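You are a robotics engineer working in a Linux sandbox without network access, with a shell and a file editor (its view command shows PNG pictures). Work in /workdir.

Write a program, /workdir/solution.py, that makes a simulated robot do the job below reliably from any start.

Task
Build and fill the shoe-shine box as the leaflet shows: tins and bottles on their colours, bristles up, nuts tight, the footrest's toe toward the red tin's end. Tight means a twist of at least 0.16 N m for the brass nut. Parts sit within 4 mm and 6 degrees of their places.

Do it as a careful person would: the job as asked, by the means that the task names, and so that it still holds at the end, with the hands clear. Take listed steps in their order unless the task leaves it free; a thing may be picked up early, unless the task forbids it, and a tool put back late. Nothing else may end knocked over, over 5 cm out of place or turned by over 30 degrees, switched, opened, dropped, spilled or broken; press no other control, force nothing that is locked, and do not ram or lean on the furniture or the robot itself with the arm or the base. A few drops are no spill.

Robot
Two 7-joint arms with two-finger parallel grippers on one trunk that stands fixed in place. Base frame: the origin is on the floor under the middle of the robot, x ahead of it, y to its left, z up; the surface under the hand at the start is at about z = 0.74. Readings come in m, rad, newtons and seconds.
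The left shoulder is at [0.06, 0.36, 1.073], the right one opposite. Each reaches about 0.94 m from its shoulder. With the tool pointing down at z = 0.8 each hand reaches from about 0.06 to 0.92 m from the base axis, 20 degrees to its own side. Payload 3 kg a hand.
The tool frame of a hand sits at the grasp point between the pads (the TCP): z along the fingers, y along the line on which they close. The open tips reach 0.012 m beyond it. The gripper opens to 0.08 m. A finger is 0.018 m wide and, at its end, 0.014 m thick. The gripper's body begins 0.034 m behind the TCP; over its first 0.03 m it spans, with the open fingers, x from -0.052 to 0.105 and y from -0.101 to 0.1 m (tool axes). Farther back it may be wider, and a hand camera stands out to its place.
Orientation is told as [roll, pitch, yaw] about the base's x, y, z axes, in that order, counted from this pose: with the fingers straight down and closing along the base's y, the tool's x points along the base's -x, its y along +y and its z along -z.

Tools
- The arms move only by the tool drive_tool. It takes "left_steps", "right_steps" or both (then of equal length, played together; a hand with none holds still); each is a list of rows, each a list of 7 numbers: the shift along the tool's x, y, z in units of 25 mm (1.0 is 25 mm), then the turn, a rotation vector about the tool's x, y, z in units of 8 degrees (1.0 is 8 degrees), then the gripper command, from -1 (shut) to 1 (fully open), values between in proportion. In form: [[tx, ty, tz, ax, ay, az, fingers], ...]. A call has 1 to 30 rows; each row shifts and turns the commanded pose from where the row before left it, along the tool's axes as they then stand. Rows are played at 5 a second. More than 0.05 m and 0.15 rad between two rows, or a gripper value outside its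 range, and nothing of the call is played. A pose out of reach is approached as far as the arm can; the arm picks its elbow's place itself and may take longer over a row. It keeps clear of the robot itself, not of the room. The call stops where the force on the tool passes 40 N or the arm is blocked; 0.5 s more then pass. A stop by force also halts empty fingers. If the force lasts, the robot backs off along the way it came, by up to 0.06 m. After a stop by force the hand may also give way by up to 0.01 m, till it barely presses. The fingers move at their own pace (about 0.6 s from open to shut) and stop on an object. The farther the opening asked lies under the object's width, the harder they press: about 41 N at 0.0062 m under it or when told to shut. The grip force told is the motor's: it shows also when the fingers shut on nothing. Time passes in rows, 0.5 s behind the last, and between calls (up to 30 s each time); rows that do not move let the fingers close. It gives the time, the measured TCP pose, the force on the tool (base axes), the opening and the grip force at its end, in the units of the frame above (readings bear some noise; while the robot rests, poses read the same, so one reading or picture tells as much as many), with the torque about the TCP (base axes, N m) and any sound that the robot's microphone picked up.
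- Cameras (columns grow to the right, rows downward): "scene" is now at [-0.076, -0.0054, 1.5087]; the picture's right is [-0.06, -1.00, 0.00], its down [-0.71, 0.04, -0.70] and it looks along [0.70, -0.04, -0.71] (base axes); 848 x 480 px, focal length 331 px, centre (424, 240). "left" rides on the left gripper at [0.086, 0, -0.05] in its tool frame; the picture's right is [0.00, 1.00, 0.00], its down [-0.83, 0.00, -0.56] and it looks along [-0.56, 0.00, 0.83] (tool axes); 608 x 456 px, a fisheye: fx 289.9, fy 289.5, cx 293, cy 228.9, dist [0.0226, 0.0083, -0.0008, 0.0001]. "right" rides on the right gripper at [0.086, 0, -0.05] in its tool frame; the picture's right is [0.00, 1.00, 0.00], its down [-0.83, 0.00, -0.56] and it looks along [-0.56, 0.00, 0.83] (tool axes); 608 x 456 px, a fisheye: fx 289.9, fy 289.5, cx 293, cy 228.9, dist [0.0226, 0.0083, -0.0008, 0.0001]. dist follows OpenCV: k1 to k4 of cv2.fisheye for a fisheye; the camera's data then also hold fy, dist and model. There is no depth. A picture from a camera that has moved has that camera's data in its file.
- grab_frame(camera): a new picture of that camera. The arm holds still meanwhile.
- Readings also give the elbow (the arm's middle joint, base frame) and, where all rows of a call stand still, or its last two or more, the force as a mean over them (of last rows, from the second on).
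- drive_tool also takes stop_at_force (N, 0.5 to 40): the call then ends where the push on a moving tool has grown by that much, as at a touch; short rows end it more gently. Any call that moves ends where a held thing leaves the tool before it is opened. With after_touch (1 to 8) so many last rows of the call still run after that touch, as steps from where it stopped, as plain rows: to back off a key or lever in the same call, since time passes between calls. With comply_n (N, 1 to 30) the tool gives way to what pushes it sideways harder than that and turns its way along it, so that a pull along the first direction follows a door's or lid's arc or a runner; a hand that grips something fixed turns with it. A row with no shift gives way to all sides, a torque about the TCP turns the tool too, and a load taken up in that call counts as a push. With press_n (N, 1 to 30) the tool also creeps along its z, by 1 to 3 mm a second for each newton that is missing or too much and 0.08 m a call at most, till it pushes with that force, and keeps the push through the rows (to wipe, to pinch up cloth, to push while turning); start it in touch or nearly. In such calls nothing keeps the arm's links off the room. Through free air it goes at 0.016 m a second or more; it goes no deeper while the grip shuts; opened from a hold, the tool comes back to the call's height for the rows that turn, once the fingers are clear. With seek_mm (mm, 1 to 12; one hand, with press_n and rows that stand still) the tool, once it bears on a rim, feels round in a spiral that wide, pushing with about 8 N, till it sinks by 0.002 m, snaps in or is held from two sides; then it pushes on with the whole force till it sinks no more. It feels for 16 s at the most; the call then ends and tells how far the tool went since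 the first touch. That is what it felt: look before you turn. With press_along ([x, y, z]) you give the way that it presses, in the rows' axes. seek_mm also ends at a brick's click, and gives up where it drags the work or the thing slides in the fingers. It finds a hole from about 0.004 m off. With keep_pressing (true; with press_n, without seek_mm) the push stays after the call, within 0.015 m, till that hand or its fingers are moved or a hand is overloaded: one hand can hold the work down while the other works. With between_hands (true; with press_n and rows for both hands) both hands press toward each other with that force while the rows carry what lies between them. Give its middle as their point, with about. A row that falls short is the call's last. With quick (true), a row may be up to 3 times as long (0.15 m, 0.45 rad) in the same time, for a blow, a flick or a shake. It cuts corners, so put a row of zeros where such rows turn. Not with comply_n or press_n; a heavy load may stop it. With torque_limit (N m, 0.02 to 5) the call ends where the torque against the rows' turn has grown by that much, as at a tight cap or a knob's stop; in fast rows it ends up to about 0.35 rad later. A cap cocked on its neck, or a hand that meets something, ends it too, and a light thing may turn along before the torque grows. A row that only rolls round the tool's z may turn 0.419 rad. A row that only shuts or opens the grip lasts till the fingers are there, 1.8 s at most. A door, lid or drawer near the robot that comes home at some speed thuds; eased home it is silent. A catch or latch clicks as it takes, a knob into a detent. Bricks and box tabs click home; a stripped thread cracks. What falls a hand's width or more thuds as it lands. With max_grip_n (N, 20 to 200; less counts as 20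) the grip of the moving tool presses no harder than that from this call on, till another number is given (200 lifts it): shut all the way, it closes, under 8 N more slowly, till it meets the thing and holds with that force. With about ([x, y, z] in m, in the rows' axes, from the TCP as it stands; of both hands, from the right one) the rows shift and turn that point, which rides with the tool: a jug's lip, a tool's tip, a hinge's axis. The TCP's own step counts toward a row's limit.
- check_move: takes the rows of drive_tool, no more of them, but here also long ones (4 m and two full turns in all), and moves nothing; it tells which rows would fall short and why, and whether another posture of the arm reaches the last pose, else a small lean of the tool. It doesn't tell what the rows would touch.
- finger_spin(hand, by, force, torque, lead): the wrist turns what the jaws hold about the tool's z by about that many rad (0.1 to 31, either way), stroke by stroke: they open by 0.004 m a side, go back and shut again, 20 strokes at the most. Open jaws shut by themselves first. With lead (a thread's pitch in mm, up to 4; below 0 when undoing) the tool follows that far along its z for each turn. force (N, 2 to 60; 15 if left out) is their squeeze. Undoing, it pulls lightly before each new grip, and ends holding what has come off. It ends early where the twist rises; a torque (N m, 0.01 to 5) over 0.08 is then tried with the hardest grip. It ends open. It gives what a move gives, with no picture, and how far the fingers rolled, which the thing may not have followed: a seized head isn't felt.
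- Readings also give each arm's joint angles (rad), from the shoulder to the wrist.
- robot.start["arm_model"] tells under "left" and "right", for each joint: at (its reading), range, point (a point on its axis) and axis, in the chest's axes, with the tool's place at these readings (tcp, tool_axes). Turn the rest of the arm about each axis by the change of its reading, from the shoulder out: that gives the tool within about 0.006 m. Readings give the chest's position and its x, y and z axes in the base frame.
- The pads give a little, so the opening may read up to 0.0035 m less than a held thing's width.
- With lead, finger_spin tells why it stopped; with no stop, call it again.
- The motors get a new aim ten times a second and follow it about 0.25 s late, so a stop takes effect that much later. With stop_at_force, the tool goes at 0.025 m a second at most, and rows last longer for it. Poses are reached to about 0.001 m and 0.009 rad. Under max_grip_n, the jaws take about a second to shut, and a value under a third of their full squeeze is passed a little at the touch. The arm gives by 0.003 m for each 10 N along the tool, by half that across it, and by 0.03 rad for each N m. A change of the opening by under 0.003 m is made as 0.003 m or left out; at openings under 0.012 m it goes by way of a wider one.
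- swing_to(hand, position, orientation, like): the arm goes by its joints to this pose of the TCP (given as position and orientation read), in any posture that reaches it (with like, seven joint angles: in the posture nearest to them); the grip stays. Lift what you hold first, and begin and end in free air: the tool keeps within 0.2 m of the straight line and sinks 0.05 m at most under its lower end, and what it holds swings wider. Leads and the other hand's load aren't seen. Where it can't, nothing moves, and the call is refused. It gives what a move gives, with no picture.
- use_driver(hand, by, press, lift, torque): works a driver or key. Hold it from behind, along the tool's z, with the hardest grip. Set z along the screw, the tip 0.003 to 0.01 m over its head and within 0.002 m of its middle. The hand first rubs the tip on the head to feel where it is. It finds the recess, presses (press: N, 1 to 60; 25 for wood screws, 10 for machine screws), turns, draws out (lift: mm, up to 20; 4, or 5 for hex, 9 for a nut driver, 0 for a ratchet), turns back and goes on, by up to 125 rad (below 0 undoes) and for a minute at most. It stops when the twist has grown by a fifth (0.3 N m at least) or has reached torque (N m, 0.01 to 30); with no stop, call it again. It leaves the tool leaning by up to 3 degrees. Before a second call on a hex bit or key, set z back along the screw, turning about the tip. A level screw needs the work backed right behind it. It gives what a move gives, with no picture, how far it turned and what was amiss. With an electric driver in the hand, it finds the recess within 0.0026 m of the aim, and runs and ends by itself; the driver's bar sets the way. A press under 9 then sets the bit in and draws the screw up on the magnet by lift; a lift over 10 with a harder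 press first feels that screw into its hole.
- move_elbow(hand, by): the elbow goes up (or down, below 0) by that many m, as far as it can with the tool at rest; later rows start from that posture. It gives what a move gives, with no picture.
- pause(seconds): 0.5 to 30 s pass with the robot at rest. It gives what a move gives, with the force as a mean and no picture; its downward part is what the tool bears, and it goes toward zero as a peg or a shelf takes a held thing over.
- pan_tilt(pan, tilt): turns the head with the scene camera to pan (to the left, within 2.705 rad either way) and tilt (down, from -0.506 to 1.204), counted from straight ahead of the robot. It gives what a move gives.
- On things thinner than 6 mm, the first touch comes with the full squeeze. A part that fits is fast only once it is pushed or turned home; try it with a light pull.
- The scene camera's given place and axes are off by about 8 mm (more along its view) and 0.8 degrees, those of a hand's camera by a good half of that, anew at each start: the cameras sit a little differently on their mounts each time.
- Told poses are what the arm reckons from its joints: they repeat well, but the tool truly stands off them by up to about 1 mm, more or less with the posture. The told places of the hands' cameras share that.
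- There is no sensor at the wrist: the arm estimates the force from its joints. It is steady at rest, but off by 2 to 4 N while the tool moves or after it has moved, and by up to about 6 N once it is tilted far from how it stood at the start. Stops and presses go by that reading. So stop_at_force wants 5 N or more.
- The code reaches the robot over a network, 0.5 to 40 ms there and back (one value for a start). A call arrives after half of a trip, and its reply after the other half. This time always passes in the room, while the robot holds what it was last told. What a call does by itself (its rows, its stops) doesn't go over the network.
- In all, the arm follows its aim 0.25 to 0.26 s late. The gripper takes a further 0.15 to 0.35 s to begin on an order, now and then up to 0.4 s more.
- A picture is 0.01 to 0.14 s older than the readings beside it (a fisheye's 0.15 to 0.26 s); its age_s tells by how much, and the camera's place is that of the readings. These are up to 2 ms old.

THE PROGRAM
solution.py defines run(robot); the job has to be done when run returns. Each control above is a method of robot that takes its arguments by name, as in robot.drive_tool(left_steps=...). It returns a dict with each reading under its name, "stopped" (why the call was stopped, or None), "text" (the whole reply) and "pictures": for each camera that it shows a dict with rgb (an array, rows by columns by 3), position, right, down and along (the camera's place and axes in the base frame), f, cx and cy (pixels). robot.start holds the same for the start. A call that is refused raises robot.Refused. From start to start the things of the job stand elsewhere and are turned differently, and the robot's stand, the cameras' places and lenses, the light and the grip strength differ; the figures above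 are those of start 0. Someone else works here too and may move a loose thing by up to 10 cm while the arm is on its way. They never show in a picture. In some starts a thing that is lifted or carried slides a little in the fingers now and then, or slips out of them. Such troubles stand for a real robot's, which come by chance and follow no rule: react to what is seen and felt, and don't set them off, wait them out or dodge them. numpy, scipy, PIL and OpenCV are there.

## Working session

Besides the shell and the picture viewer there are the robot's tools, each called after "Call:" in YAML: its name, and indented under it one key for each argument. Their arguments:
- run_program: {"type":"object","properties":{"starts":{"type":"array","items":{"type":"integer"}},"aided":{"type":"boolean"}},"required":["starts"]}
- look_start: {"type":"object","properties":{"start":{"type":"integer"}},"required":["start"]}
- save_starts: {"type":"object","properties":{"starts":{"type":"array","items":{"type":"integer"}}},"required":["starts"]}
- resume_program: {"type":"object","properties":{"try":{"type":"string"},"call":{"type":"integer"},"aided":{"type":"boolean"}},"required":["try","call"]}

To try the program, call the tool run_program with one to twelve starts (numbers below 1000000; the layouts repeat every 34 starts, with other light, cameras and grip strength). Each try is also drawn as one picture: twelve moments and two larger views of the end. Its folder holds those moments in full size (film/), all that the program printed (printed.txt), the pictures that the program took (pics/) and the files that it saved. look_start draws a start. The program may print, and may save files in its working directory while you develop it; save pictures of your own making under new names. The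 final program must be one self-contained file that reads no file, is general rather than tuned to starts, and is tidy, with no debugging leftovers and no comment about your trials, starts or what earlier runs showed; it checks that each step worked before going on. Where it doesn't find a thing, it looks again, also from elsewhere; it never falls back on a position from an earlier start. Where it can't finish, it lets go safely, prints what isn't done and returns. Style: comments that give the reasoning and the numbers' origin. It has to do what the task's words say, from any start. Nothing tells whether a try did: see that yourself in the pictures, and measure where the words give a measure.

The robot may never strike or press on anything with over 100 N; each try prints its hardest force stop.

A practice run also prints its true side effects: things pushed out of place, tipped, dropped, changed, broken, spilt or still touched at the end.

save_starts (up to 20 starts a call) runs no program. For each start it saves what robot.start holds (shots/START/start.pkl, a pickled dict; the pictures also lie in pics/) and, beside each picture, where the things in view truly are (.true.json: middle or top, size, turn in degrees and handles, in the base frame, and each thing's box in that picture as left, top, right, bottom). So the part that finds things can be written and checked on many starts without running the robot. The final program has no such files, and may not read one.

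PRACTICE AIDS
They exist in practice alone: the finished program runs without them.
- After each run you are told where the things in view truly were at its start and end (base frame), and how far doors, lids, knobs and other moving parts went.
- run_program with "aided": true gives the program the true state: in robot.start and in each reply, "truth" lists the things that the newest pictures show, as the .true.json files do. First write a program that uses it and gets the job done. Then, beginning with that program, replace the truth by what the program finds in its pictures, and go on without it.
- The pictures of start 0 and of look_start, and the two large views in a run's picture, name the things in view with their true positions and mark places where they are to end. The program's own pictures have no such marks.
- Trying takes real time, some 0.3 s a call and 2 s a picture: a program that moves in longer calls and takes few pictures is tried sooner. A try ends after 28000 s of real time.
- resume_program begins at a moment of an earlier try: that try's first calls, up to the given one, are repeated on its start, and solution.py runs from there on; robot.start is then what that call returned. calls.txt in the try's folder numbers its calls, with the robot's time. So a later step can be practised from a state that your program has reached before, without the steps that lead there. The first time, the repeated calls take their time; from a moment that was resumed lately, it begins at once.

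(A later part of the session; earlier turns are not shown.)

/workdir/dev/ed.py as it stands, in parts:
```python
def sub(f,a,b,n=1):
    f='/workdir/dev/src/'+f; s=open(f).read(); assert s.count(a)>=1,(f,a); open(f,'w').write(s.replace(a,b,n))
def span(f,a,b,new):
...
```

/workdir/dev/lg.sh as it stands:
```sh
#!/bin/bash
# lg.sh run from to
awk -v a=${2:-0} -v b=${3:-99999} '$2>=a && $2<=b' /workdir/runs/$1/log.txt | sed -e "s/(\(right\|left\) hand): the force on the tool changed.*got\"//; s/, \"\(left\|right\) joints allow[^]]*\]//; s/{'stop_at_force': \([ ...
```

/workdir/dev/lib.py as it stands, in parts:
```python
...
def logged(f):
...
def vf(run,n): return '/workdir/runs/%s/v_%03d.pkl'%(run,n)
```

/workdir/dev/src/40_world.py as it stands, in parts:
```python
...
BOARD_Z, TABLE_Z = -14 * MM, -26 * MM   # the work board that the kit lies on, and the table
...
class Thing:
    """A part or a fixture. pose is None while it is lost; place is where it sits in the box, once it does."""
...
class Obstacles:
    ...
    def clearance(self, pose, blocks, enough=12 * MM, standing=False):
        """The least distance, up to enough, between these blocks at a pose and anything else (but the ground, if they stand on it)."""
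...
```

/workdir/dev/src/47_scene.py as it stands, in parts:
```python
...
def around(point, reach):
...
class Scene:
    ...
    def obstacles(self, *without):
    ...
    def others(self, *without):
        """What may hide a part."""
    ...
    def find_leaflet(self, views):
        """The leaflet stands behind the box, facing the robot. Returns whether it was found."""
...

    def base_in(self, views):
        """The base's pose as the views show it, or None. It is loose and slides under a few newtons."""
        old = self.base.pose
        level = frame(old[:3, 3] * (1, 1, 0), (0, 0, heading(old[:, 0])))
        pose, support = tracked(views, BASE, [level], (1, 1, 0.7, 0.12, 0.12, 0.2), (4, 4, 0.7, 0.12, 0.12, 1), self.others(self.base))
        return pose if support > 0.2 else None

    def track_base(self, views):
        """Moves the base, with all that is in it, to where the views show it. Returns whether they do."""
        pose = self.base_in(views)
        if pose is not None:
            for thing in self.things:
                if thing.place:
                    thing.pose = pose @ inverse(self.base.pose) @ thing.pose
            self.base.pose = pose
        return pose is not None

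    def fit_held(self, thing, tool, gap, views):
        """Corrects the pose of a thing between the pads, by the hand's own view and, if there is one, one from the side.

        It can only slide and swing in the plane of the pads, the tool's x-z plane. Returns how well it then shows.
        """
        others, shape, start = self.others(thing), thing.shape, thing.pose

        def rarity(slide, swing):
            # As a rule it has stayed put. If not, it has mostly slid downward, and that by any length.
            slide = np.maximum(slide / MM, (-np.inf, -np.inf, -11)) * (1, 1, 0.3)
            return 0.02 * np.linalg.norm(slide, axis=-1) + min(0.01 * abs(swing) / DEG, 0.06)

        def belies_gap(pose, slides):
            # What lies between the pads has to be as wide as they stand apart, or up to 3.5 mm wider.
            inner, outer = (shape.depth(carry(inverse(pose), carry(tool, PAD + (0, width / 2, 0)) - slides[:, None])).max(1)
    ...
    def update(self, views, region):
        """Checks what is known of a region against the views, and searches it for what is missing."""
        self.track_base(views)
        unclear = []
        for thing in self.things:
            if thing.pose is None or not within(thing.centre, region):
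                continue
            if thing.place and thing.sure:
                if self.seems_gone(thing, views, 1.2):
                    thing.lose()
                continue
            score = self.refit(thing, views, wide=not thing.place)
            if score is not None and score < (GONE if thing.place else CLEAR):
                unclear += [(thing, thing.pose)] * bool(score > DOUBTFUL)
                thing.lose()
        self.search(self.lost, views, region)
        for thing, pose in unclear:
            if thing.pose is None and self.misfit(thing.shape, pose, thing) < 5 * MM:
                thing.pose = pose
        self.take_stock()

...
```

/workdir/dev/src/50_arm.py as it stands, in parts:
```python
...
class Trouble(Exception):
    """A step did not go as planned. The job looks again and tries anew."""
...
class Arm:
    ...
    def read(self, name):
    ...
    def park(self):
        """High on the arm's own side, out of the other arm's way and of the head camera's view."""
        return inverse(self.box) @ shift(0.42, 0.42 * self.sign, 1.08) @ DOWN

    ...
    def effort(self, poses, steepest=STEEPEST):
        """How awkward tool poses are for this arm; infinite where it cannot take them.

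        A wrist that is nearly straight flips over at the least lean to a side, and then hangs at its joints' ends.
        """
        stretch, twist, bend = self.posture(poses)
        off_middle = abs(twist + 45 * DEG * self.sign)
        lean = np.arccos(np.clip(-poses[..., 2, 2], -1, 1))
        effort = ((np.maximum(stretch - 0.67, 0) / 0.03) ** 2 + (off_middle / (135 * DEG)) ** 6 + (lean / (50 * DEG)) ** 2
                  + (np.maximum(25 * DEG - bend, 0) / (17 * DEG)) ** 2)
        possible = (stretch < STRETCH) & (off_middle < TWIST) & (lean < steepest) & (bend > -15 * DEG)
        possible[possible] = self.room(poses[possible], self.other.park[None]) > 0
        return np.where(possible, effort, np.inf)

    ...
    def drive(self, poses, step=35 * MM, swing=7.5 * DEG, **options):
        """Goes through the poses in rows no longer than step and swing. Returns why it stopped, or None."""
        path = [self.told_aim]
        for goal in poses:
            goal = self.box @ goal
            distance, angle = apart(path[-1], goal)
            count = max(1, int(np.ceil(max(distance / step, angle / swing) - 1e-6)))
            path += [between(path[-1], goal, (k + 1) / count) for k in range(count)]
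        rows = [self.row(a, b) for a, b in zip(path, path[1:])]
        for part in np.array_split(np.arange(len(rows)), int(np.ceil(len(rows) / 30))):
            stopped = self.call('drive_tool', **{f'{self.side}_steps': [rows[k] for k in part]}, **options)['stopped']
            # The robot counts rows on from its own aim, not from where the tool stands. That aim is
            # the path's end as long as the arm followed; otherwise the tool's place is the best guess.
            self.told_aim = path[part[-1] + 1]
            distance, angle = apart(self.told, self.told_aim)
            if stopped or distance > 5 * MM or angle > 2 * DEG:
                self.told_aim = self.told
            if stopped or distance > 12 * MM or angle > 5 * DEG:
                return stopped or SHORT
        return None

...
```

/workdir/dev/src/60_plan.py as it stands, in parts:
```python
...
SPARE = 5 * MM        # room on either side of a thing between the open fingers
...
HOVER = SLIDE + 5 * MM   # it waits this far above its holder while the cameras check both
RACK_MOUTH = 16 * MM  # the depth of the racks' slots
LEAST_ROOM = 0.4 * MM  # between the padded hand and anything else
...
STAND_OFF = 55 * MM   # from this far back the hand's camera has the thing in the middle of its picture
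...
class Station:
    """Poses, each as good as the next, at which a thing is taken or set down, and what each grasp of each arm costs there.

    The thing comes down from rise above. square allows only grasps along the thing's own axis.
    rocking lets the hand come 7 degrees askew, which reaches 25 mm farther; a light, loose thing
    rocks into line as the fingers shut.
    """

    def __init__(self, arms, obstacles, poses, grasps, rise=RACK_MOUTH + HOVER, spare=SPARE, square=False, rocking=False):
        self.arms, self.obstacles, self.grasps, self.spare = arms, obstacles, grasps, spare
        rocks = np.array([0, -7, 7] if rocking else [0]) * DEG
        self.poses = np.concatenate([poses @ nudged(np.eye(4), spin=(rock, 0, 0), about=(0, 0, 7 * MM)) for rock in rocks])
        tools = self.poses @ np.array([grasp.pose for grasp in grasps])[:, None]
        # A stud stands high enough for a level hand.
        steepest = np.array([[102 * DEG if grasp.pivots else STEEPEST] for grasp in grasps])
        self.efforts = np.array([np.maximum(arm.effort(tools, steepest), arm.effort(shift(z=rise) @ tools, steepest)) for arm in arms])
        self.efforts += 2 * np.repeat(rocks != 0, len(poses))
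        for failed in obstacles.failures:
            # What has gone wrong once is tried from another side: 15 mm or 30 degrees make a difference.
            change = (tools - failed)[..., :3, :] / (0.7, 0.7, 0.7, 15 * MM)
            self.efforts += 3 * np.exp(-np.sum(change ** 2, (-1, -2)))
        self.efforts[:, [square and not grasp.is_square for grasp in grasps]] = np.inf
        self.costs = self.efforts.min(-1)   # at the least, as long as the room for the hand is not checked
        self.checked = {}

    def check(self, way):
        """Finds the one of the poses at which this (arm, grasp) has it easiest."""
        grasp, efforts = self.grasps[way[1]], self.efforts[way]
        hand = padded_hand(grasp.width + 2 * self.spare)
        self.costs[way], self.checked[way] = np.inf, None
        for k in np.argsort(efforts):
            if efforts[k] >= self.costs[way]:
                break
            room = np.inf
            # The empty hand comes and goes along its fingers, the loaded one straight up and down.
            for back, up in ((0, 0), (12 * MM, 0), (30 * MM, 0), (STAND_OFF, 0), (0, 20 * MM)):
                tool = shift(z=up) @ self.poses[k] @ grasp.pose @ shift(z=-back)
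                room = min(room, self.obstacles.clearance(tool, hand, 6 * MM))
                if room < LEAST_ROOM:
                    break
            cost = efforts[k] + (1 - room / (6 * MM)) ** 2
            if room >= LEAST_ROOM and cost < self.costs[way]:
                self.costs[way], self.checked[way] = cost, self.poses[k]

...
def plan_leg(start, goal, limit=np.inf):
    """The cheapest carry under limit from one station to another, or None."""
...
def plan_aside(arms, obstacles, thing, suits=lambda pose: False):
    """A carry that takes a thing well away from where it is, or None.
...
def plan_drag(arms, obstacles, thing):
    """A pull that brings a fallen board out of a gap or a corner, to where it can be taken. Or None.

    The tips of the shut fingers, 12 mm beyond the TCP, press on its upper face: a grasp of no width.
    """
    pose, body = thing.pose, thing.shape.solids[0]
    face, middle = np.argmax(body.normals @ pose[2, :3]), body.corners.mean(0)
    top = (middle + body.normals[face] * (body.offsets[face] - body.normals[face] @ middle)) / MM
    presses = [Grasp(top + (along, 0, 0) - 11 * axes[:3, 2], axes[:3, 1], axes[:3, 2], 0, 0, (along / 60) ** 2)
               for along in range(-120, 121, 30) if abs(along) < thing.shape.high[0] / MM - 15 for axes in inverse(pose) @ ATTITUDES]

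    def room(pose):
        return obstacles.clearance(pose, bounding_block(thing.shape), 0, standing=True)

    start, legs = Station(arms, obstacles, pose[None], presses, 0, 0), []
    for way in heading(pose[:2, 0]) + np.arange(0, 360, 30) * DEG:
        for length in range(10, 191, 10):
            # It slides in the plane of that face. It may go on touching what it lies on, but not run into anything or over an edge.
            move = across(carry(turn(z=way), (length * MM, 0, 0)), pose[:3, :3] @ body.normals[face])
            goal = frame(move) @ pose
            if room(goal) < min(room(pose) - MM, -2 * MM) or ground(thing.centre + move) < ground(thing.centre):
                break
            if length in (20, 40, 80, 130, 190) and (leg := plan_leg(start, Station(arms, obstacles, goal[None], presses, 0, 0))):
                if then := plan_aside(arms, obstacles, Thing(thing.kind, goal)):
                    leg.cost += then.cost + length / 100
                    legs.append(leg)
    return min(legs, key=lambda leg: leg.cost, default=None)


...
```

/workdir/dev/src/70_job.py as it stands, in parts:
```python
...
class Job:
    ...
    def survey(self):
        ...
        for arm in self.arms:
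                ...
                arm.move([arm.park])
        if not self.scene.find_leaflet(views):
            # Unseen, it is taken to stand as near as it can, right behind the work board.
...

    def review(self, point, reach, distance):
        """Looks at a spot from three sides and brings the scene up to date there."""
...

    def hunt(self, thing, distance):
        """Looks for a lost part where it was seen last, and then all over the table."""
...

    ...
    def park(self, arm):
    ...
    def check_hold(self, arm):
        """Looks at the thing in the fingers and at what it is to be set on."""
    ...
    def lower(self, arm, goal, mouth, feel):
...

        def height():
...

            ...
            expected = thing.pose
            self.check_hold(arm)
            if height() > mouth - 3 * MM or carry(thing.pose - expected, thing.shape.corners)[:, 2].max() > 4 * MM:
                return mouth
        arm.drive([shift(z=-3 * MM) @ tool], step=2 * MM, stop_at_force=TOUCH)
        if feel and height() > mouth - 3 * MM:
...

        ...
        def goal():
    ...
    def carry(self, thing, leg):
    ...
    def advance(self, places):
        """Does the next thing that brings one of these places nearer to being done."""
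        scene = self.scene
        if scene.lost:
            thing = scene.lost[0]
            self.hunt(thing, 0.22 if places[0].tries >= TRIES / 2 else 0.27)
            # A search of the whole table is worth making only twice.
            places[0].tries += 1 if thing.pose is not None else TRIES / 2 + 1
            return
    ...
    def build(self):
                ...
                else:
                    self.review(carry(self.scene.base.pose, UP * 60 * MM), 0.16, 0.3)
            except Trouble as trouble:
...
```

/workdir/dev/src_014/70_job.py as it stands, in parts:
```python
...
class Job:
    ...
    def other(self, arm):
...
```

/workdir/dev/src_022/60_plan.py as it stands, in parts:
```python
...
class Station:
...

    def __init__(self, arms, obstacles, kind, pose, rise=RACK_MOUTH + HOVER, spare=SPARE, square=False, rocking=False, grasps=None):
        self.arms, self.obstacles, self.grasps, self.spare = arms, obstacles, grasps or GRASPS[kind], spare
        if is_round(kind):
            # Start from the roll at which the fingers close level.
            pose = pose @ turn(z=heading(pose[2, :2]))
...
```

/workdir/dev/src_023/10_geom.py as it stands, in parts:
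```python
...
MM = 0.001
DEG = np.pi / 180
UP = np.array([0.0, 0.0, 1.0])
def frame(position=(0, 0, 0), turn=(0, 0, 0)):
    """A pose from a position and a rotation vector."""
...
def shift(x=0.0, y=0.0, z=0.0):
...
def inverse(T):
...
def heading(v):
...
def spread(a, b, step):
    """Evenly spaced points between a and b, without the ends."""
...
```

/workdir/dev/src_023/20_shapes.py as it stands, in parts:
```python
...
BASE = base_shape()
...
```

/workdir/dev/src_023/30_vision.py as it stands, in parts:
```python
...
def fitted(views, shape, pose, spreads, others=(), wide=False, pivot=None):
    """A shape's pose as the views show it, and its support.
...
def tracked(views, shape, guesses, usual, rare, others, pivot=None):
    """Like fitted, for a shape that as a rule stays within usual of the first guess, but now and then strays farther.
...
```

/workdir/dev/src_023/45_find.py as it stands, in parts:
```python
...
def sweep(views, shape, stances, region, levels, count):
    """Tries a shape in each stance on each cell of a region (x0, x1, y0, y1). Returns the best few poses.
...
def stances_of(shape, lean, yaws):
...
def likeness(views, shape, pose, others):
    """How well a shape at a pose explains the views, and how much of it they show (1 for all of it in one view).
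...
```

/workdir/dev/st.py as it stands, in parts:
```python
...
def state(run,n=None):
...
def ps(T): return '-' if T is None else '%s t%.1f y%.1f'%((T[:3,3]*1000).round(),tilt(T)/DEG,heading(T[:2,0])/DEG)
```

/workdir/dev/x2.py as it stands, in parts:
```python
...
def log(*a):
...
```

```bash
cd /workdir/dev; cat > e7.py <<'EOF'
import sys; sys.path.insert(0,'/workdir/dev')
from ed import *
span('47_scene.py','    def base_in(self, views):','    def fit_held(','''    def base_in(self, views):
        """The base's pose as the views show it, or None. It is loose and slides under a few newtons."""
        old = self.base.pose
        level = frame(old[:3, 3] * (1, 1, 0), (0, 0, heading(old[:, 0])))
        pose, support = tracked(views, BASE, [level], (1, 1, 0.7, 0.12, 0.12, 0.2), (4, 4, 0.7, 0.12, 0.12, 1), self.others(self.base))
        return pose if support > 0.2 else None

    def strayed_base_in(self, views):
        """The same for a base that has been pushed far. Its true pose has a support over 0.4, a false one under 0.3."""
        stances = stances_of(BASE, np.eye(4), np.arange(-25, 26, 2.5) * DEG)
        for guess in sweep(views, BASE, stances, around(self.base.centre, 0.14), lambda points: [BOARD_Z], 5):
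            contents = [(t.shape, guess @ inverse(self.base.pose) @ t.pose) for t in self.things if t.place]
            pose, support = fitted(views, BASE, guess, (4, 4, 0.7, 0.12, 0.12, 1.5), contents, True)
            if support > 0.35 and likeness(views, BASE, pose, contents)[1] > 0.3:
                return pose
        return None

    def track_base(self, views, far=False):
        """Moves the base, with all that is in it, to where the views show it. Returns whether they do."""
        pose = self.base_in(views)
        if pose is None and far:
            pose = self.strayed_base_in(views)
        self.base.sure = pose is not None
        if self.base.sure:
            for thing in self.things:
                if thing.place:
                    thing.pose = pose @ inverse(self.base.pose) @ thing.pose
            self.base.pose = pose
        return self.base.sure

''')
sub('47_scene.py','''        self.track_base(views)
        unclear''','''        self.track_base(views, far=True)
        unclear''')
sub('70_job.py','''        if not self.scene.find_leaflet(views):''','''        self.scene.base.sure = True
        if not self.scene.find_leaflet(views):''')
sub('70_job.py','''            self.check_hold(arm)
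            # Feeling round''','''            self.check_hold(arm)
            if place and not scene.base.sure:
                raise Trouble('the box is not where it was')
            # Feeling round''')
sub('70_job.py','''        scene = self.scene
        if scene.lost:
''','''        scene = self.scene
        if not scene.base.sure:
            places[0].tries += 1
            return self.look_over()
        if scene.lost:
''')
sub('70_job.py','''                    self.review(carry(self.scene.base.pose, UP * 60 * MM), 0.16, 0.3)''','''                    self.look_over()''')
sub('70_job.py','''    def hunt(self, thing, distance):''','''    def look_over(self):
        """Looks at the whole box."""
        self.review(carry(self.scene.base.pose, UP * 60 * MM), 0.16, 0.3)

    def hunt(self, thing, distance):''')
sub('50_arm.py','''            count = max(1, int(np.ceil(max(distance / step, angle / swing) - 1e-6)))
''','''            # What is met on the way down cannot give way, so that way is taken at no more than 75 mm/s.
            sinking = (path[-1][2, 3] - goal[2, 3]) / (15 * MM)
            count = max(1, int(np.ceil(max(distance / step, angle / swing, sinking) - 1e-6)))
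''')
sub('50_arm.py','shift(0.42, 0.42 * self.sign, 1.08)','shift(0.4, 0.52 * self.sign, 1.08)')
sub('50_arm.py','''        possible[possible] = self.room(poses[possible], self.other.park[None]) > 0
''','''        # The parked arm has to leave room for a rise from the pose, too.
        possible[possible] = self.room(poses[possible], self.other.park[None]) > 60 * MM
''')
sub('60_plan.py','''    The thing comes down from rise above. square allows only grasps along the thing's own axis.
''','''    The thing comes down from rise above, or along a trail of offsets. square allows only grasps along its own axis.
''')
sub('60_plan.py','''rise=RACK_MOUTH + HOVER, spare=SPARE, square=False, rocking=False):
        self.arms, self.obstacles, self.grasps, self.spare = arms, obstacles, grasps, spare
''','''rise=RACK_MOUTH + HOVER, spare=SPARE, square=False, rocking=False,
                 trail=(20 * MM * UP,)):
        self.arms, self.obstacles, self.grasps, self.spare, self.trail = arms, obstacles, grasps, spare, trail
''')
span('60_plan.py','''            room = np.inf
            # The empty hand''','''                if room < LEAST_ROOM:''','''            room, tool = np.inf, self.poses[k] @ grasp.pose
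            # The empty hand comes and goes along its fingers, the loaded one along the trail.
            for move in [-back * tool[:3, 2] for back in (0, 12 * MM, 30 * MM, STAND_OFF)] + list(self.trail):
                room = min(room, self.obstacles.clearance(frame(move) @ tool, hand, 6 * MM))
''')
sub('60_plan.py','''            if length in (20, 40, 80, 130, 190) and (leg := plan_leg(start, Station(arms, obstacles, goal[None], presses, 0, 0))):
                if then := plan_aside(arms, obstacles, Thing(thing.kind, goal)):
''','''            if length in (20, 40, 80, 130, 190):
                end = Station(arms, obstacles, goal[None], presses, 0, 0, trail=spread(-move, 0 * move, 10 * MM))
                if (leg := plan_leg(start, end)) and (then := plan_aside(arms, obstacles, Thing(thing.kind, goal))):
''')
EOF
python3 e7.py; grep -n "def plan_drag" -A32 src/60_plan.py | tail -18; export OMP_NUM_THREADS=1 OPENBLAS_NUM_THREADS=1
cat > t61.py <<'EOF'
from st import *
for run,grp in(('026_start21',(152,153,154)),('026_start21',(155,156,157)),('026_start21',(158,))):
    V=[logged(vf(run,n))[0] for n in grp]; A,sc,d=state(run,grp[-1]); print(sc.track_base(V,True),ps(sc.base.pose),likeness(V,BASE,sc.base.pose,sc.others(sc.base)))
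for run,n in (('026_start21',150),('026_start31',0),('026_start8',0)):
    if not n: n=int([l for l in open('/workdir/runs/%s/log.txt'%run).read().split(' drag ')[0].split('\n') if ' look ' in l][-1].split()[3])
    A,sc,d=state(run,n); th=[t for t in sc.things if t.kind=='bridge'][0]; t0=time.time(); L=plan_drag(A,sc.obstacles(th),th)
    T=L.start@L.grasp.pose; print(run,L.arm.side,'%.1f'%L.cost,ps(T),ps(L.goal),time.time()-t0)
EOF
python3 t61.py; for r in 8 21 31; do grep -A14 "carry end board.*g\[-*0. .* 12[0-9]" ../runs/026_start$r/log.txt | grep "carry\|hold\|TROUBLE\|->" | cut -c1-190; done
```

```text
388-    for way in heading(pose[:2, 0]) + np.arange(0, 360, 30) * DEG:
389-        for length in range(10, 191, 10):
390-            # It slides in the plane of that face. It may go on touching what it lies on, but not run into anything or over an edge.
391-            move = across(carry(turn(z=way), (length * MM, 0, 0)), pose[:3, :3] @ body.normals[face])
392-            goal = frame(move) @ pose
393-            if room(goal) < min(room(pose) - MM, -2 * MM) or ground(thing.centre + move) < ground(thing.centre):
394-                break
395-            if length in (20, 40, 80, 130, 190):
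396-                end = Station(arms, obstacles, goal[None], presses, 0, 0, trail=spread(-move, 0 * move, 10 * MM))
397-                if (leg := plan_leg(start, end)) and (then := plan_aside(arms, obstacles, Thing(thing.kind, goal))):
398-                    leg.cost += then.cost + length / 100
399-                    legs.append(leg)
400-    return min(legs, key=lambda leg: leg.cost, default=None)
401-
402-
403-def refuge(arms, obstacles, thing, leg):
404-    """A free pose at which a thing can be set down as the leg's hand holds it."""
405-    for pose in holders(obstacles, thing) + free_spots(obstacles, thing, leg.goal):
True [  -7. -101.   -0.] t0.1 y3.5 (np.float64(0.354812482497296), np.float64(0.653383063737377))
True [  -6. -101.    0.] t0.1 y3.5 (np.float64(0.40740833610920457), np.float64(0.7581589880105203))
True [  -6. -100.    0.] t0.0 y3.4 (np.float64(0.30588104031417207), np.float64(0.26621315192743766))Traceback (most recent call last):
  File "/workdir/dev/t61.py", line 6, in <module>
    A,sc,d=state(run,n); th=[t for t in sc.things if t.kind=='bridge'][0]; t0=time.time(); L=plan_drag(A,sc.obstacles(th),th)
                                                                                             ~~~~~~~~~^^^^^^^^^^^^^^^^^^^^^^^
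  File "/workdir/dev/src/60_plan.py", line 379, in plan_drag
    face, middle = np.argmax(body.normals @ pose[2, :3]), body.corners.mean(0)
                                            ~~~~^^^^^^^
TypeError: 'NoneType' object is not subscriptable
```

```bash
cd /workdir/dev; export OMP_NUM_THREADS=1 OPENBLAS_NUM_THREADS=1
sed -i "s/('026_start21',150)/('026_start21',0)/" t61.py; python3 t61.py | tail -3; W=190 ./lg.sh 026_start21 1220 1440 | grep -v " look \| base \| side [0-9]" | head -70
```

```text
026_start21 left 3.8 [-116.   -3.   11.] t165.0 y179.1 [-114. -192.  -14.] t0.2 y89.8 4.979967355728149
026_start31 right 4.3 [-114.    3.   11.] t165.0 y-179.1 [-112. -188.  -14.] t0.2 y-90.0 5.068669557571411
026_start8 left 3.7 [-120.   -2.   11.] t165.0 y179.1 [-118. -190.  -14.] t0.2 y89.8 5.077820539474487
 603 1223.9 DROP end board 2 [4.2 256.1 79.3] t0.1 y-89.9
 604 1225.4 TROUBLE carry dropped for practice
 604 1225.4 free left
 607 1231.1 hunt end board 0.2700
 607 1231.1 review [4.1 256. 0. ] 0.1450 0.2700
 617 1249.8 refit end board 0.79 d[-0.1 -0.1 0. ] a0.2 err[-0.4 -0.1 0.1] T0 Y-90.0
 617 1249.8 found end board [4.8 245.8 -13.9] t0.1 y89.5 0.69 err[-0.2 -0.1 0.1] T0 Y-90.0
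 617 1249.8 search took 14 leaflet [181.6 -76. -21.2] t0.1 y-1.9
 617 1249.8 carry end board left c0.3 g[30. 0. 96.] l-0 place
 620 1271.2 refit end board 0.63 d[0. 0.6 -0. ] a0.1 err[-0.2 0.5 0.1] T0 Y-90.0
 624 1278.4 set_down left [-0.3 -127.9 -0. ] t0.0 y-180.0 P:end board
 630 1292.3 hold end board 2 0.56 [-0.8 0. 1.4] [0.3 -0.3 0.2] before err[0.6 -0.6 1. ] after err[-0.3 -0.6 -0.6] T0 Y-180.0
 630 1292.3 lower left [0.4 -128. -0.3] t0.1 y-179.9 0.0420 False
 642 1307.8 hold end board 2 0.52 [-0.2 -0.3 -0.4] [0.1 -0.1 0. ] before err[-0.6 0.3 -1.2] after err[-0.8 0.6 -0.8] T0 Y-180.0
 643 1314.0 * drive_tool F7 row 19 } [-0.5, 0.5, 1.3] 0.0121
 643 1314.0 -> 0.0004
 650 1319.7 refit end board P 0.53 d[0.3 -0.5 -0.2] a0.8 err[-0.4 -0.5 -0.3] T0 Y-180.0
 650 1319.7 carry end board left c0.2 g[30. 0. 96.] l-0 place
 654 1332.8 refit end board 0.78 d[-0.3 0.9 0. ] a0.1 err[-0.7 0.7 0.1] T0 Y-90.0
 659 1341.1 DROP end board 2 [88.7 355.6 72.4] t0.1 y-89.8
 660 1342.6 TROUBLE carry dropped for practice
 660 1342.6 free left
 663 1348.3 hunt end board 0.2700
 663 1348.3 review [88.8 355.5 0. ] 0.1450 0.2700
 672 1365.7 found end board [89. 353.9 -14. ] t0.1 y89.9 0.70 err[-0.1 -0.1 0. ] T0 Y-90.0
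 672 1365.7 search took 15 leaflet [181.6 -76. -21.2] t0.1 y-1.9
 672 1365.7 carry end board left c0.2 g[30. 0. 96.] l-0 place
 675 1381.0 refit end board 0.76 d[-0.1 0.6 0.1] a0.3 err[-0.2 0.5 0.2] T0 Y-90.0
 679 1388.2 set_down left [-0.6 128.4 -0.4] t0.1 y0.1 P:end board
 685 1400.9 hold end board 2 0.67 [-0.8 0.9 0.9] [-0.1 -0.6 0.1] before err[-1.3 -0.6 0.3] after err[-0.3 0.3 -0.8] T0 Y0.0
 685 1400.9 lower left [-0.1 128.5 -0.1] t0.0 y0.1 0.0420 False
 694 1412.4 hold end board 2 0.63 [-0.1 -0.5 0.4] [-0.2 -0.2 -0.1] before err[-1. 0.8 -0.3] after err[-0.8 0.4 -0.8] T0 Y0.0
 695 1418.8 * drive_tool F7 row 19 } [-0.9, 0.9, 0.9] 0.0121
 695 1418.8 -> 0.0008
 702 1424.5 refit end board P 0.69 d[-0. -0.2 -0.1] a0.3 err[-0.3 0.3 -0.5] T0 Y0.0
 702 1424.5 carry bridge right c0.9 g[0. 0. 20.] l-0 place
 706 1435.8 refit bridge 0.82 d[-0.7 -0.3 -0.7] a0.0 err[-0.7 -0.3 -0.7] T0 Y-90.0
```

```bash
cd /workdir/dev; ls; wc -l src/*; cat build.sh; cat x3.py; cat x9.py; cat x7.py
```

```text
b0.pkl
b1.pkl
build.sh
cal.pkl
cal0.py
cal_old.pkl
cols.pkl
d0.npy
de0.pkl
de1.pkl
dr0.pkl
dr1.pkl
e1.py
e2.py
e3.py
e4.py
e5.py
e6.py
e7.py
ed.py
explib.py
h0.pkl
h1.pkl
holds.py
late0.txt
late1.txt
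lay.py
lg.sh
lib.py
m1.py
m2.py
o0.txt
o1.txt
p0.pkl
p1.pkl
phys.py
q7.pkl
s_007_start12.pkl
s_007_start6.pkl
s_009_start0.pkl
s_009_start10.pkl
s_009_start17.pkl
s_009_start18.pkl
s_009_start23.pkl
s_009_start24.pkl
s_009_start25.pkl
s_009_start7.pkl
s_010_start16.pkl
s_010_start2.pkl
s_010_start22.pkl
s_010_start30.pkl
s_010_start33.pkl
s_010_start9.pkl
src
src_013
src_014
src_018
src_021
src_022
src_023
st.py
t1.py
t10.py
t11.py
t12.py
t13.py
t14.py
t15.py
t16.py
t17.py
t18.py
t19.py
t2.py
t20.py
t21.py
t22.py
t23.py
t24.py
t25.py
t26.py
t27.py
t28.py
t29.py
t3.py
t30.py
t31.py
t32.py
t33.py
t34.py
t35.py
t36.py
t37.py
t38.py
t39.py
t4.py
t40.py
t41.py
t42.py
t43.py
t44.py
t45.py
t46.py
t47.py
t48.py
t49.py
t5.py
t50.py
t51.py
t52.py
t53.py
t54.py
t55.py
t56.py
t57.py
t58.py
t59.py
t6.py
t60.py
t61.py
t7.py
t8.py
t9.py
up.py
ups.py
vis0.py
x1.py
x2.py
x3.py
x4.py
x5.py
x6.py
x7.py
x8.py
x9.py
     9 src/00_head.py
   223 src/10_geom.py
   109 src/20_shapes.py
   203 src/30_vision.py
    66 src/35_base.py
   110 src/40_world.py
   165 src/45_find.py
   290 src/47_scene.py
   243 src/50_arm.py
   492 src/60_plan.py
   100 src/65_places.py
   535 src/70_job.py
  2545 total
#!/bin/bash
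# build.sh [extra files appended]
cd /workdir/dev
python3 - "$@" <<'PY'
import sys,glob
parts=[open(f).read().strip('\n') for f in sorted(glob.glob('src/[0-8]*.py'))+sys.argv[1:]]
open('/workdir/solution.py','w').write('\n\n\n'.join(parts)+'\n')
PY
python3 -m py_compile /workdir/solution.py; wc -l /workdir/solution.py
import pickle,time,traceback
np.set_printoptions(suppress=True,precision=1,linewidth=200)
NAMES={'small black polish tin':'black tin','small brown polish tin':'brown tin','small red polish tin':'red tin','white lotion bottle':'white bottle','blue lotion bottle':'blue bottle','round dauber':'dauber','buffing brush':'brush','bridge board':'bridge','cast footrest':'footrest','brass nut':'nut','pale divider':'divider','side board':'side board','end board':'end board'}
MAXT,MAXTROUBLE=4000,25
class Enough(BaseException): pass
D=dict(trouble=0,depth=0,t=0,n=0,calls=0,truth=None,job=None,tag='')
def log(*a):
    with open('log.txt','a') as f: print('%4d %6.1f'%(D['calls'],D['t']),' '*D['depth'],*a,file=f)
def ps(T): return '-' if T is None else '%s t%.1f y%.1f'%(T[:3,3]*1000,tilt(T)/DEG,heading(T[:2,0])/DEG)
def brief(a):
    if isinstance(a,Thing): return a.kind
    if isinstance(a,Place): return 'P:'+a.kind
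    if isinstance(a,Arm): return a.side
    if isinstance(a,Leg): return '%s c%.1f g%s l%.0f %s'%(a.arm.side,a.cost,a.grasp.pose[:3,3]*1000,np.arctan2(-a.grasp.pose[0,2],-a.grasp.pose[2,2])/DEG,'place' if a.place else 'via '+ps(a.goal))
    if isinstance(a,np.ndarray): return ps(a) if a.shape==(4,4) else str(a*1000)
    if isinstance(a,list): return '[%s]'%','.join(brief(b) for b in a) if a and not isinstance(a[0],View) else ''
    if isinstance(a,float): return '%.4f'%a
    return '' if isinstance(a,Grasp) else str(a)
def wrap(cls,name,ret=False):
    f=getattr(cls,name)
    def g(self,*a,**k):
        log(name,*[brief(b) for b in a]); D['trouble']+=name in('free','hunt'); D['depth']+=1; D['tag']=name
        try: r=f(self,*a,**k)
        except Trouble as e: log('TROUBLE',name,str(e)[:300]); raise
        finally: D['depth']-=1
        if ret: log(' ->',brief(r))
        return r
    setattr(cls,name,g)
for n in 'review hunt carry set_down spin tighten free hand_over put_back'.split(): wrap(Job,n)
for n in 'lower'.split(): wrap(Job,n,True)
def terr(th):
    j=D['job']
    if not D['truth'] or th.pose is None or 'B' not in D: return ''
    c=[(carry(inverse(D['B']),t['centre']),t) for t in D['truth'] if NAMES.get(t['name'])==th.kind]
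    if not c: return 'unseen'
    q,t=min(c,key=lambda e:np.linalg.norm(e[0]-th.centre)); return 'err%s T%s Y%s'%((th.centre-q)*1000,t.get('tilt'),t.get('yaw'))
class Spy:
    def __init__(s,r): s.r=r; s.start=r.start; s.Refused=r.Refused
    def __getattr__(s,name):
        def g(**k):
            r=getattr(s.r,name)(**k); D['calls']+=1; D['t']=r.get('time',D['t'])
            if D['t']>MAXT or D['trouble']>MAXTROUBLE: raise Enough()
            if name=='grab_frame' and r.get('truth'):
                D['truth']=r['truth']; c=[t for t in r['truth'] if t['name']=='bridge board']
                if c and 'B' not in D: D['B']=shift(c[0]['centre'][0]+.16,c[0]['centre'][1],.766)
            if name=='move_elbow': log('elbow',k['hand'])
            elif r.get('stopped') or r.get('heard') or name=='finger_spin' or 'seek_mm' in k or any('out of reach' in a for a in r):
                h='left' if 'left_steps' in k or k.get('hand')=='left' else 'right'
                log('  *',name,{a:b for a,b in k.items() if not a.endswith('steps')},{a:b for a,b in r.items() if not a.startswith(('left_','right_','chest','truth','pictures','text','head','time'))},r.get(h+'_wrist_force'),r.get(h+'_finger_gap'))
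            return r
        return g
_look=Arm.look
def look(a,*near):
    v=_look(a,*near); D['n']+=1; sc=D['job'].scene
    ok,jpg=cv2.imencode('.png',v.rgb.astype(np.uint8))
    pickle.dump(dict(view={k:w for k,w in v.__dict__.items() if k not in('smooth','slopes','in_front','rgb')}|dict(mount=v.mount.copy()),png=jpg,tool=a.pose,gap=a.gap,things=[(t.kind,t.pose,bool(t.place)) for t in sc.things],base=sc.base.pose,leaflet=sc.leaflet.pose,hold=a.hold if a.load else None,load=a.load and sc.things.index(a.load),truth=D['truth'],B=D.get('B'),box=a.box),open('v_%03d.pkl'%D['n'],'wb'))
    log('look',D['n'],a.side,'gap %.1f'%(a.gap*1000),'q7 %.0f'%(a.read('joint angles')[6]/DEG),'model %.0f bend %.0f'%(a.sign*a.posture(a.pose)[1]/DEG,a.posture(a.pose)[2]/DEG),'q56',np.round(np.array(a.read('joint angles'))[4:6]/DEG),'elb',(a.elbow-a.balls(a.pose)[-1])*1000//1,'miss %.1f %.1f'%(apart(a.pose,a.aim)[0]*1000,apart(a.pose,a.aim)[1]/DEG)); return v
Arm.look=look
_refit=Scene.refit
def refit(s,th,views,wide=False):
    old=th.pose; r=_refit(s,th,views,wide)
    log('refit',th.kind,'P' if th.place else '','None' if r is None else '%.2f d%s a%.1f'%(r,(th.centre-carry(old,th.shape.centre))*1000,apart(old,th.pose)[1]/DEG),terr(th) if r else ''); return r
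Scene.refit=refit
_track=Scene.base_in
def track(s,views):
    r=_track(s,views); log('base',*(['-'] if r is None else [r[:3,3]*1000,rotation_vector(r)/DEG*10])); return r
Scene.base_in=track
_search=Scene.search
def search(s,things,views,region):
    t0=time.time(); _search(s,things,views,region)
    for t in things: log('found',t.kind,ps(t.pose),'' if t.pose is None else '%.2f'%likeness(views,t.shape,t.pose,s.others(t))[0],terr(t))
    if things: log('search took %.0f'%(time.time()-t0),'leaflet',ps(s.leaflet.pose))
Scene.search=search
_hold=Scene.fit_held
def hold(s,th,tool,gap,views):
    P=th.pose; e=terr(th); r=_hold(s,th,tool,gap,views); d=inverse(tool)@th.pose@inverse(P)@tool
    log('hold',th.kind,'%d %.2f'%(len(views),r),d[:3,3]*1000,rotation_vector(d)/DEG,'before',e.split('T')[0],'after',terr(th)); return r
Scene.fit_held=hold
_side=side_view
def side_view(a,sc,m):
    t0=time.time(); w=_side(a,sc,m); log('side','%.1fs'%(time.time()-t0),ps(w)); return w
wrap(Arm,'unwind')
_travel=Job.travel
def travel(j,a,g):
    r=_travel(j,a,g)
    if not r: log('NOTRAVEL',a.side,ps(g),ps(a.pose),np.round(np.array(a.read('joint angles'))/DEG))
    return r
Job.travel=travel
_cal=Job.calibrate_arm
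def cal(j,a,g):
    r=_cal(j,a,g); log('calibrated',a.side,a.box[:3,3]*1000,a.mount[:3,3]*1000,a.gain*100); return r
Job.calibrate_arm=cal
_init=Job.__init__
def init(j,robot):
    D['job']=j; _init(j,Spy(robot))
Job.__init__=init
_run=run
def run(robot):
    try: _run(robot)
    except Enough: log('ENOUGH'); print('cut short')
    except Exception: log(traceback.format_exc()); raise
    sc=D['job'].scene; log('END',[(p.kind,p.tries) for p in sc.places if p.tries>1],[p.kind for p in sc.places if not p.is_done(sc)])
# practice only: lets parts go early in their carry, with the hand on its way, to try the recovery
import random
MAXT,MAXTROUBLE=9000,70
PROB={'tin':.15,'bottle':.1,'dauber':.1,'brush':.7,'divider':.3,'side':.2,'end':.6,'bridge':.8,'nut':.15,'footrest':.5}
_init8=Job.__init__
def init8(j,robot):
    random.seed(int(np.asarray(robot.start['pictures']['scene']['rgb'],np.int64).sum())); D['dropped']=set(); _init8(j,robot)
Job.__init__=init8
_set8=Job.set_down
def set8(j,a,pose,place=None):
    th=a.load
    if place and id(th) not in D['dropped']:
        D['dropped'].add(id(th)); w=th.kind.split()
        if random.random()<PROB[w[0] if w[-1]=='board' else w[-1]]:
            over=shift(z=place.mouth+HOVER)@pose@inverse(a.hold); j.park(a.other); a.raise_elbow()
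            path=[a.aim]
            for P in route(a,j.scene.obstacles(th),over):
                m=max(1,int(np.ceil(max(apart(path[-1],P)[0]/.025,apart(path[-1],P)[1]/(7.5*DEG))))); path+=[between(path[-1],P,(i+1)/m) for i in range(m)]
            k=min(random.randint(1,11),len(path)-3)
            if th.kind=='bridge': k=min(range(len(path)-2),key=lambda i:abs((path[i]@a.hold)[0,3]-random.uniform(-.13,-.11)))
            rows=[]
            for i in range(min(k+1,len(path)-1)):
                if i>=k-1: a.opening=max(a.gap+.014,.02)
                rows.append(a.row(path[i],path[i+1]))
            a.call('drive_tool',**{a.side+'_steps':rows}); a.told_aim=a.told
            log('DROP',th.kind,k,ps(th.pose))
            th.lose(dropped=True); a.load=None
            raise Trouble('dropped for practice')
    _set8(j,a,pose,place)
Job.set_down=set8
_hunt8=Job.hunt
def hunt8(j,th,d):
    _hunt8(j,th,d)
    if th.pose is None: raise Enough()
Job.hunt=hunt8
wrap(Job,'drag')
# practice only: topples each chosen part once, to try the recovery
MAXT,MAXTROUBLE=7000,70
DROP={'divider':(0,1),'side board':(0,1),'end board':(0,1),'brush':(58,30),'red tin':(60,45),'footrest':(58,40),'nut':(60,45)}
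KEEP={'red tin','brush','divider','side board','end board','bridge','nut','footrest'}
_pick=Job.pick_up
def pick(j,th,leg,tool):
    _pick(j,th,leg,tool)
    if th.kind in DROP and leg.place:
        lean,h=DROP.pop(th.kind); a=leg.arm; ob=j.scene.obstacles(th); best=(np.inf,None,0)
        for n,P in enumerate(free_spots(ob,th,leg.goal)):
            for S in SYMMETRIES[th.kind]:
                for sg in (-1,1):
                    if is_round(th.kind): Q=P@S@inverse(a.hold)@turn(y=sg*lean*DEG)@a.hold
                    else: Q=P@S@turn(x=sg*lean*DEG)
                    Q[:2,3]=P[:2,3]
                    Q=shift(z=BOARD_Z-carry(Q,th.shape.corners)[:,2].min()+h*MM)@Q
                    for up in range(0,60 if lean else 1,10):
                        T=shift(z=up*MM)@Q@inverse(a.hold)
                        if ob.clearance(T,padded_hand(a.gap+.02 if lean else .07))>4*MM: break
                    else: continue
                    flat=P@S@shift(y=-sg*.01,z=4*MM)@turn(x=sg*90*DEG)
                    c=a.effort(T[None])[0]+.1*n+up/20+3*(ob.clearance(flat,bounding_block(th.shape),standing=True)<8*MM)
                    if c<best[0]: best=(c,T,-sg*(P@S)[:3,1])
        log('DROP',th.kind,'%.1f'%best[0],ps(best[1]))
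        if best[1] is None: return
        T=best[1]
        j.go(a,shift(z=0 if lean else .03)@T)
        if not lean: a.drive([shift(z=-.003)@T],step=3*MM,stop_at_force=7)
        th.lose(dropped=True); a.load=None
        if lean: a.grip(min(leg.grasp.width+.03,.08))
        else:
            a.grip(.05); top=th.shape.solids[0].corners[:,2].max()
            T=shift(z=BOARD_Z+top+.005-T[2,3])@T
            a.drive([T,frame(best[2]*(.045 if top<.05 else .055))@T],step=12*MM,stop_at_force=15)
        a.back_off(.08); a.grip(0.03)
        raise Trouble('dropped for practice')
Job.pick_up=pick
_undone=Job.undone
def undone(j):
    for step in j.scene.steps:
        for p in list(step):
            if p.kind not in KEEP: step.remove(p)
            elif p.tries>13 and not p.is_done(j.scene) and p.kind not in('end board','bridge'):
                log('SKIP',p.kind); step.remove(p)
                for t in j.scene.lost: j.scene.things.remove(t)
    return _undone(j)
Job.undone=undone
```

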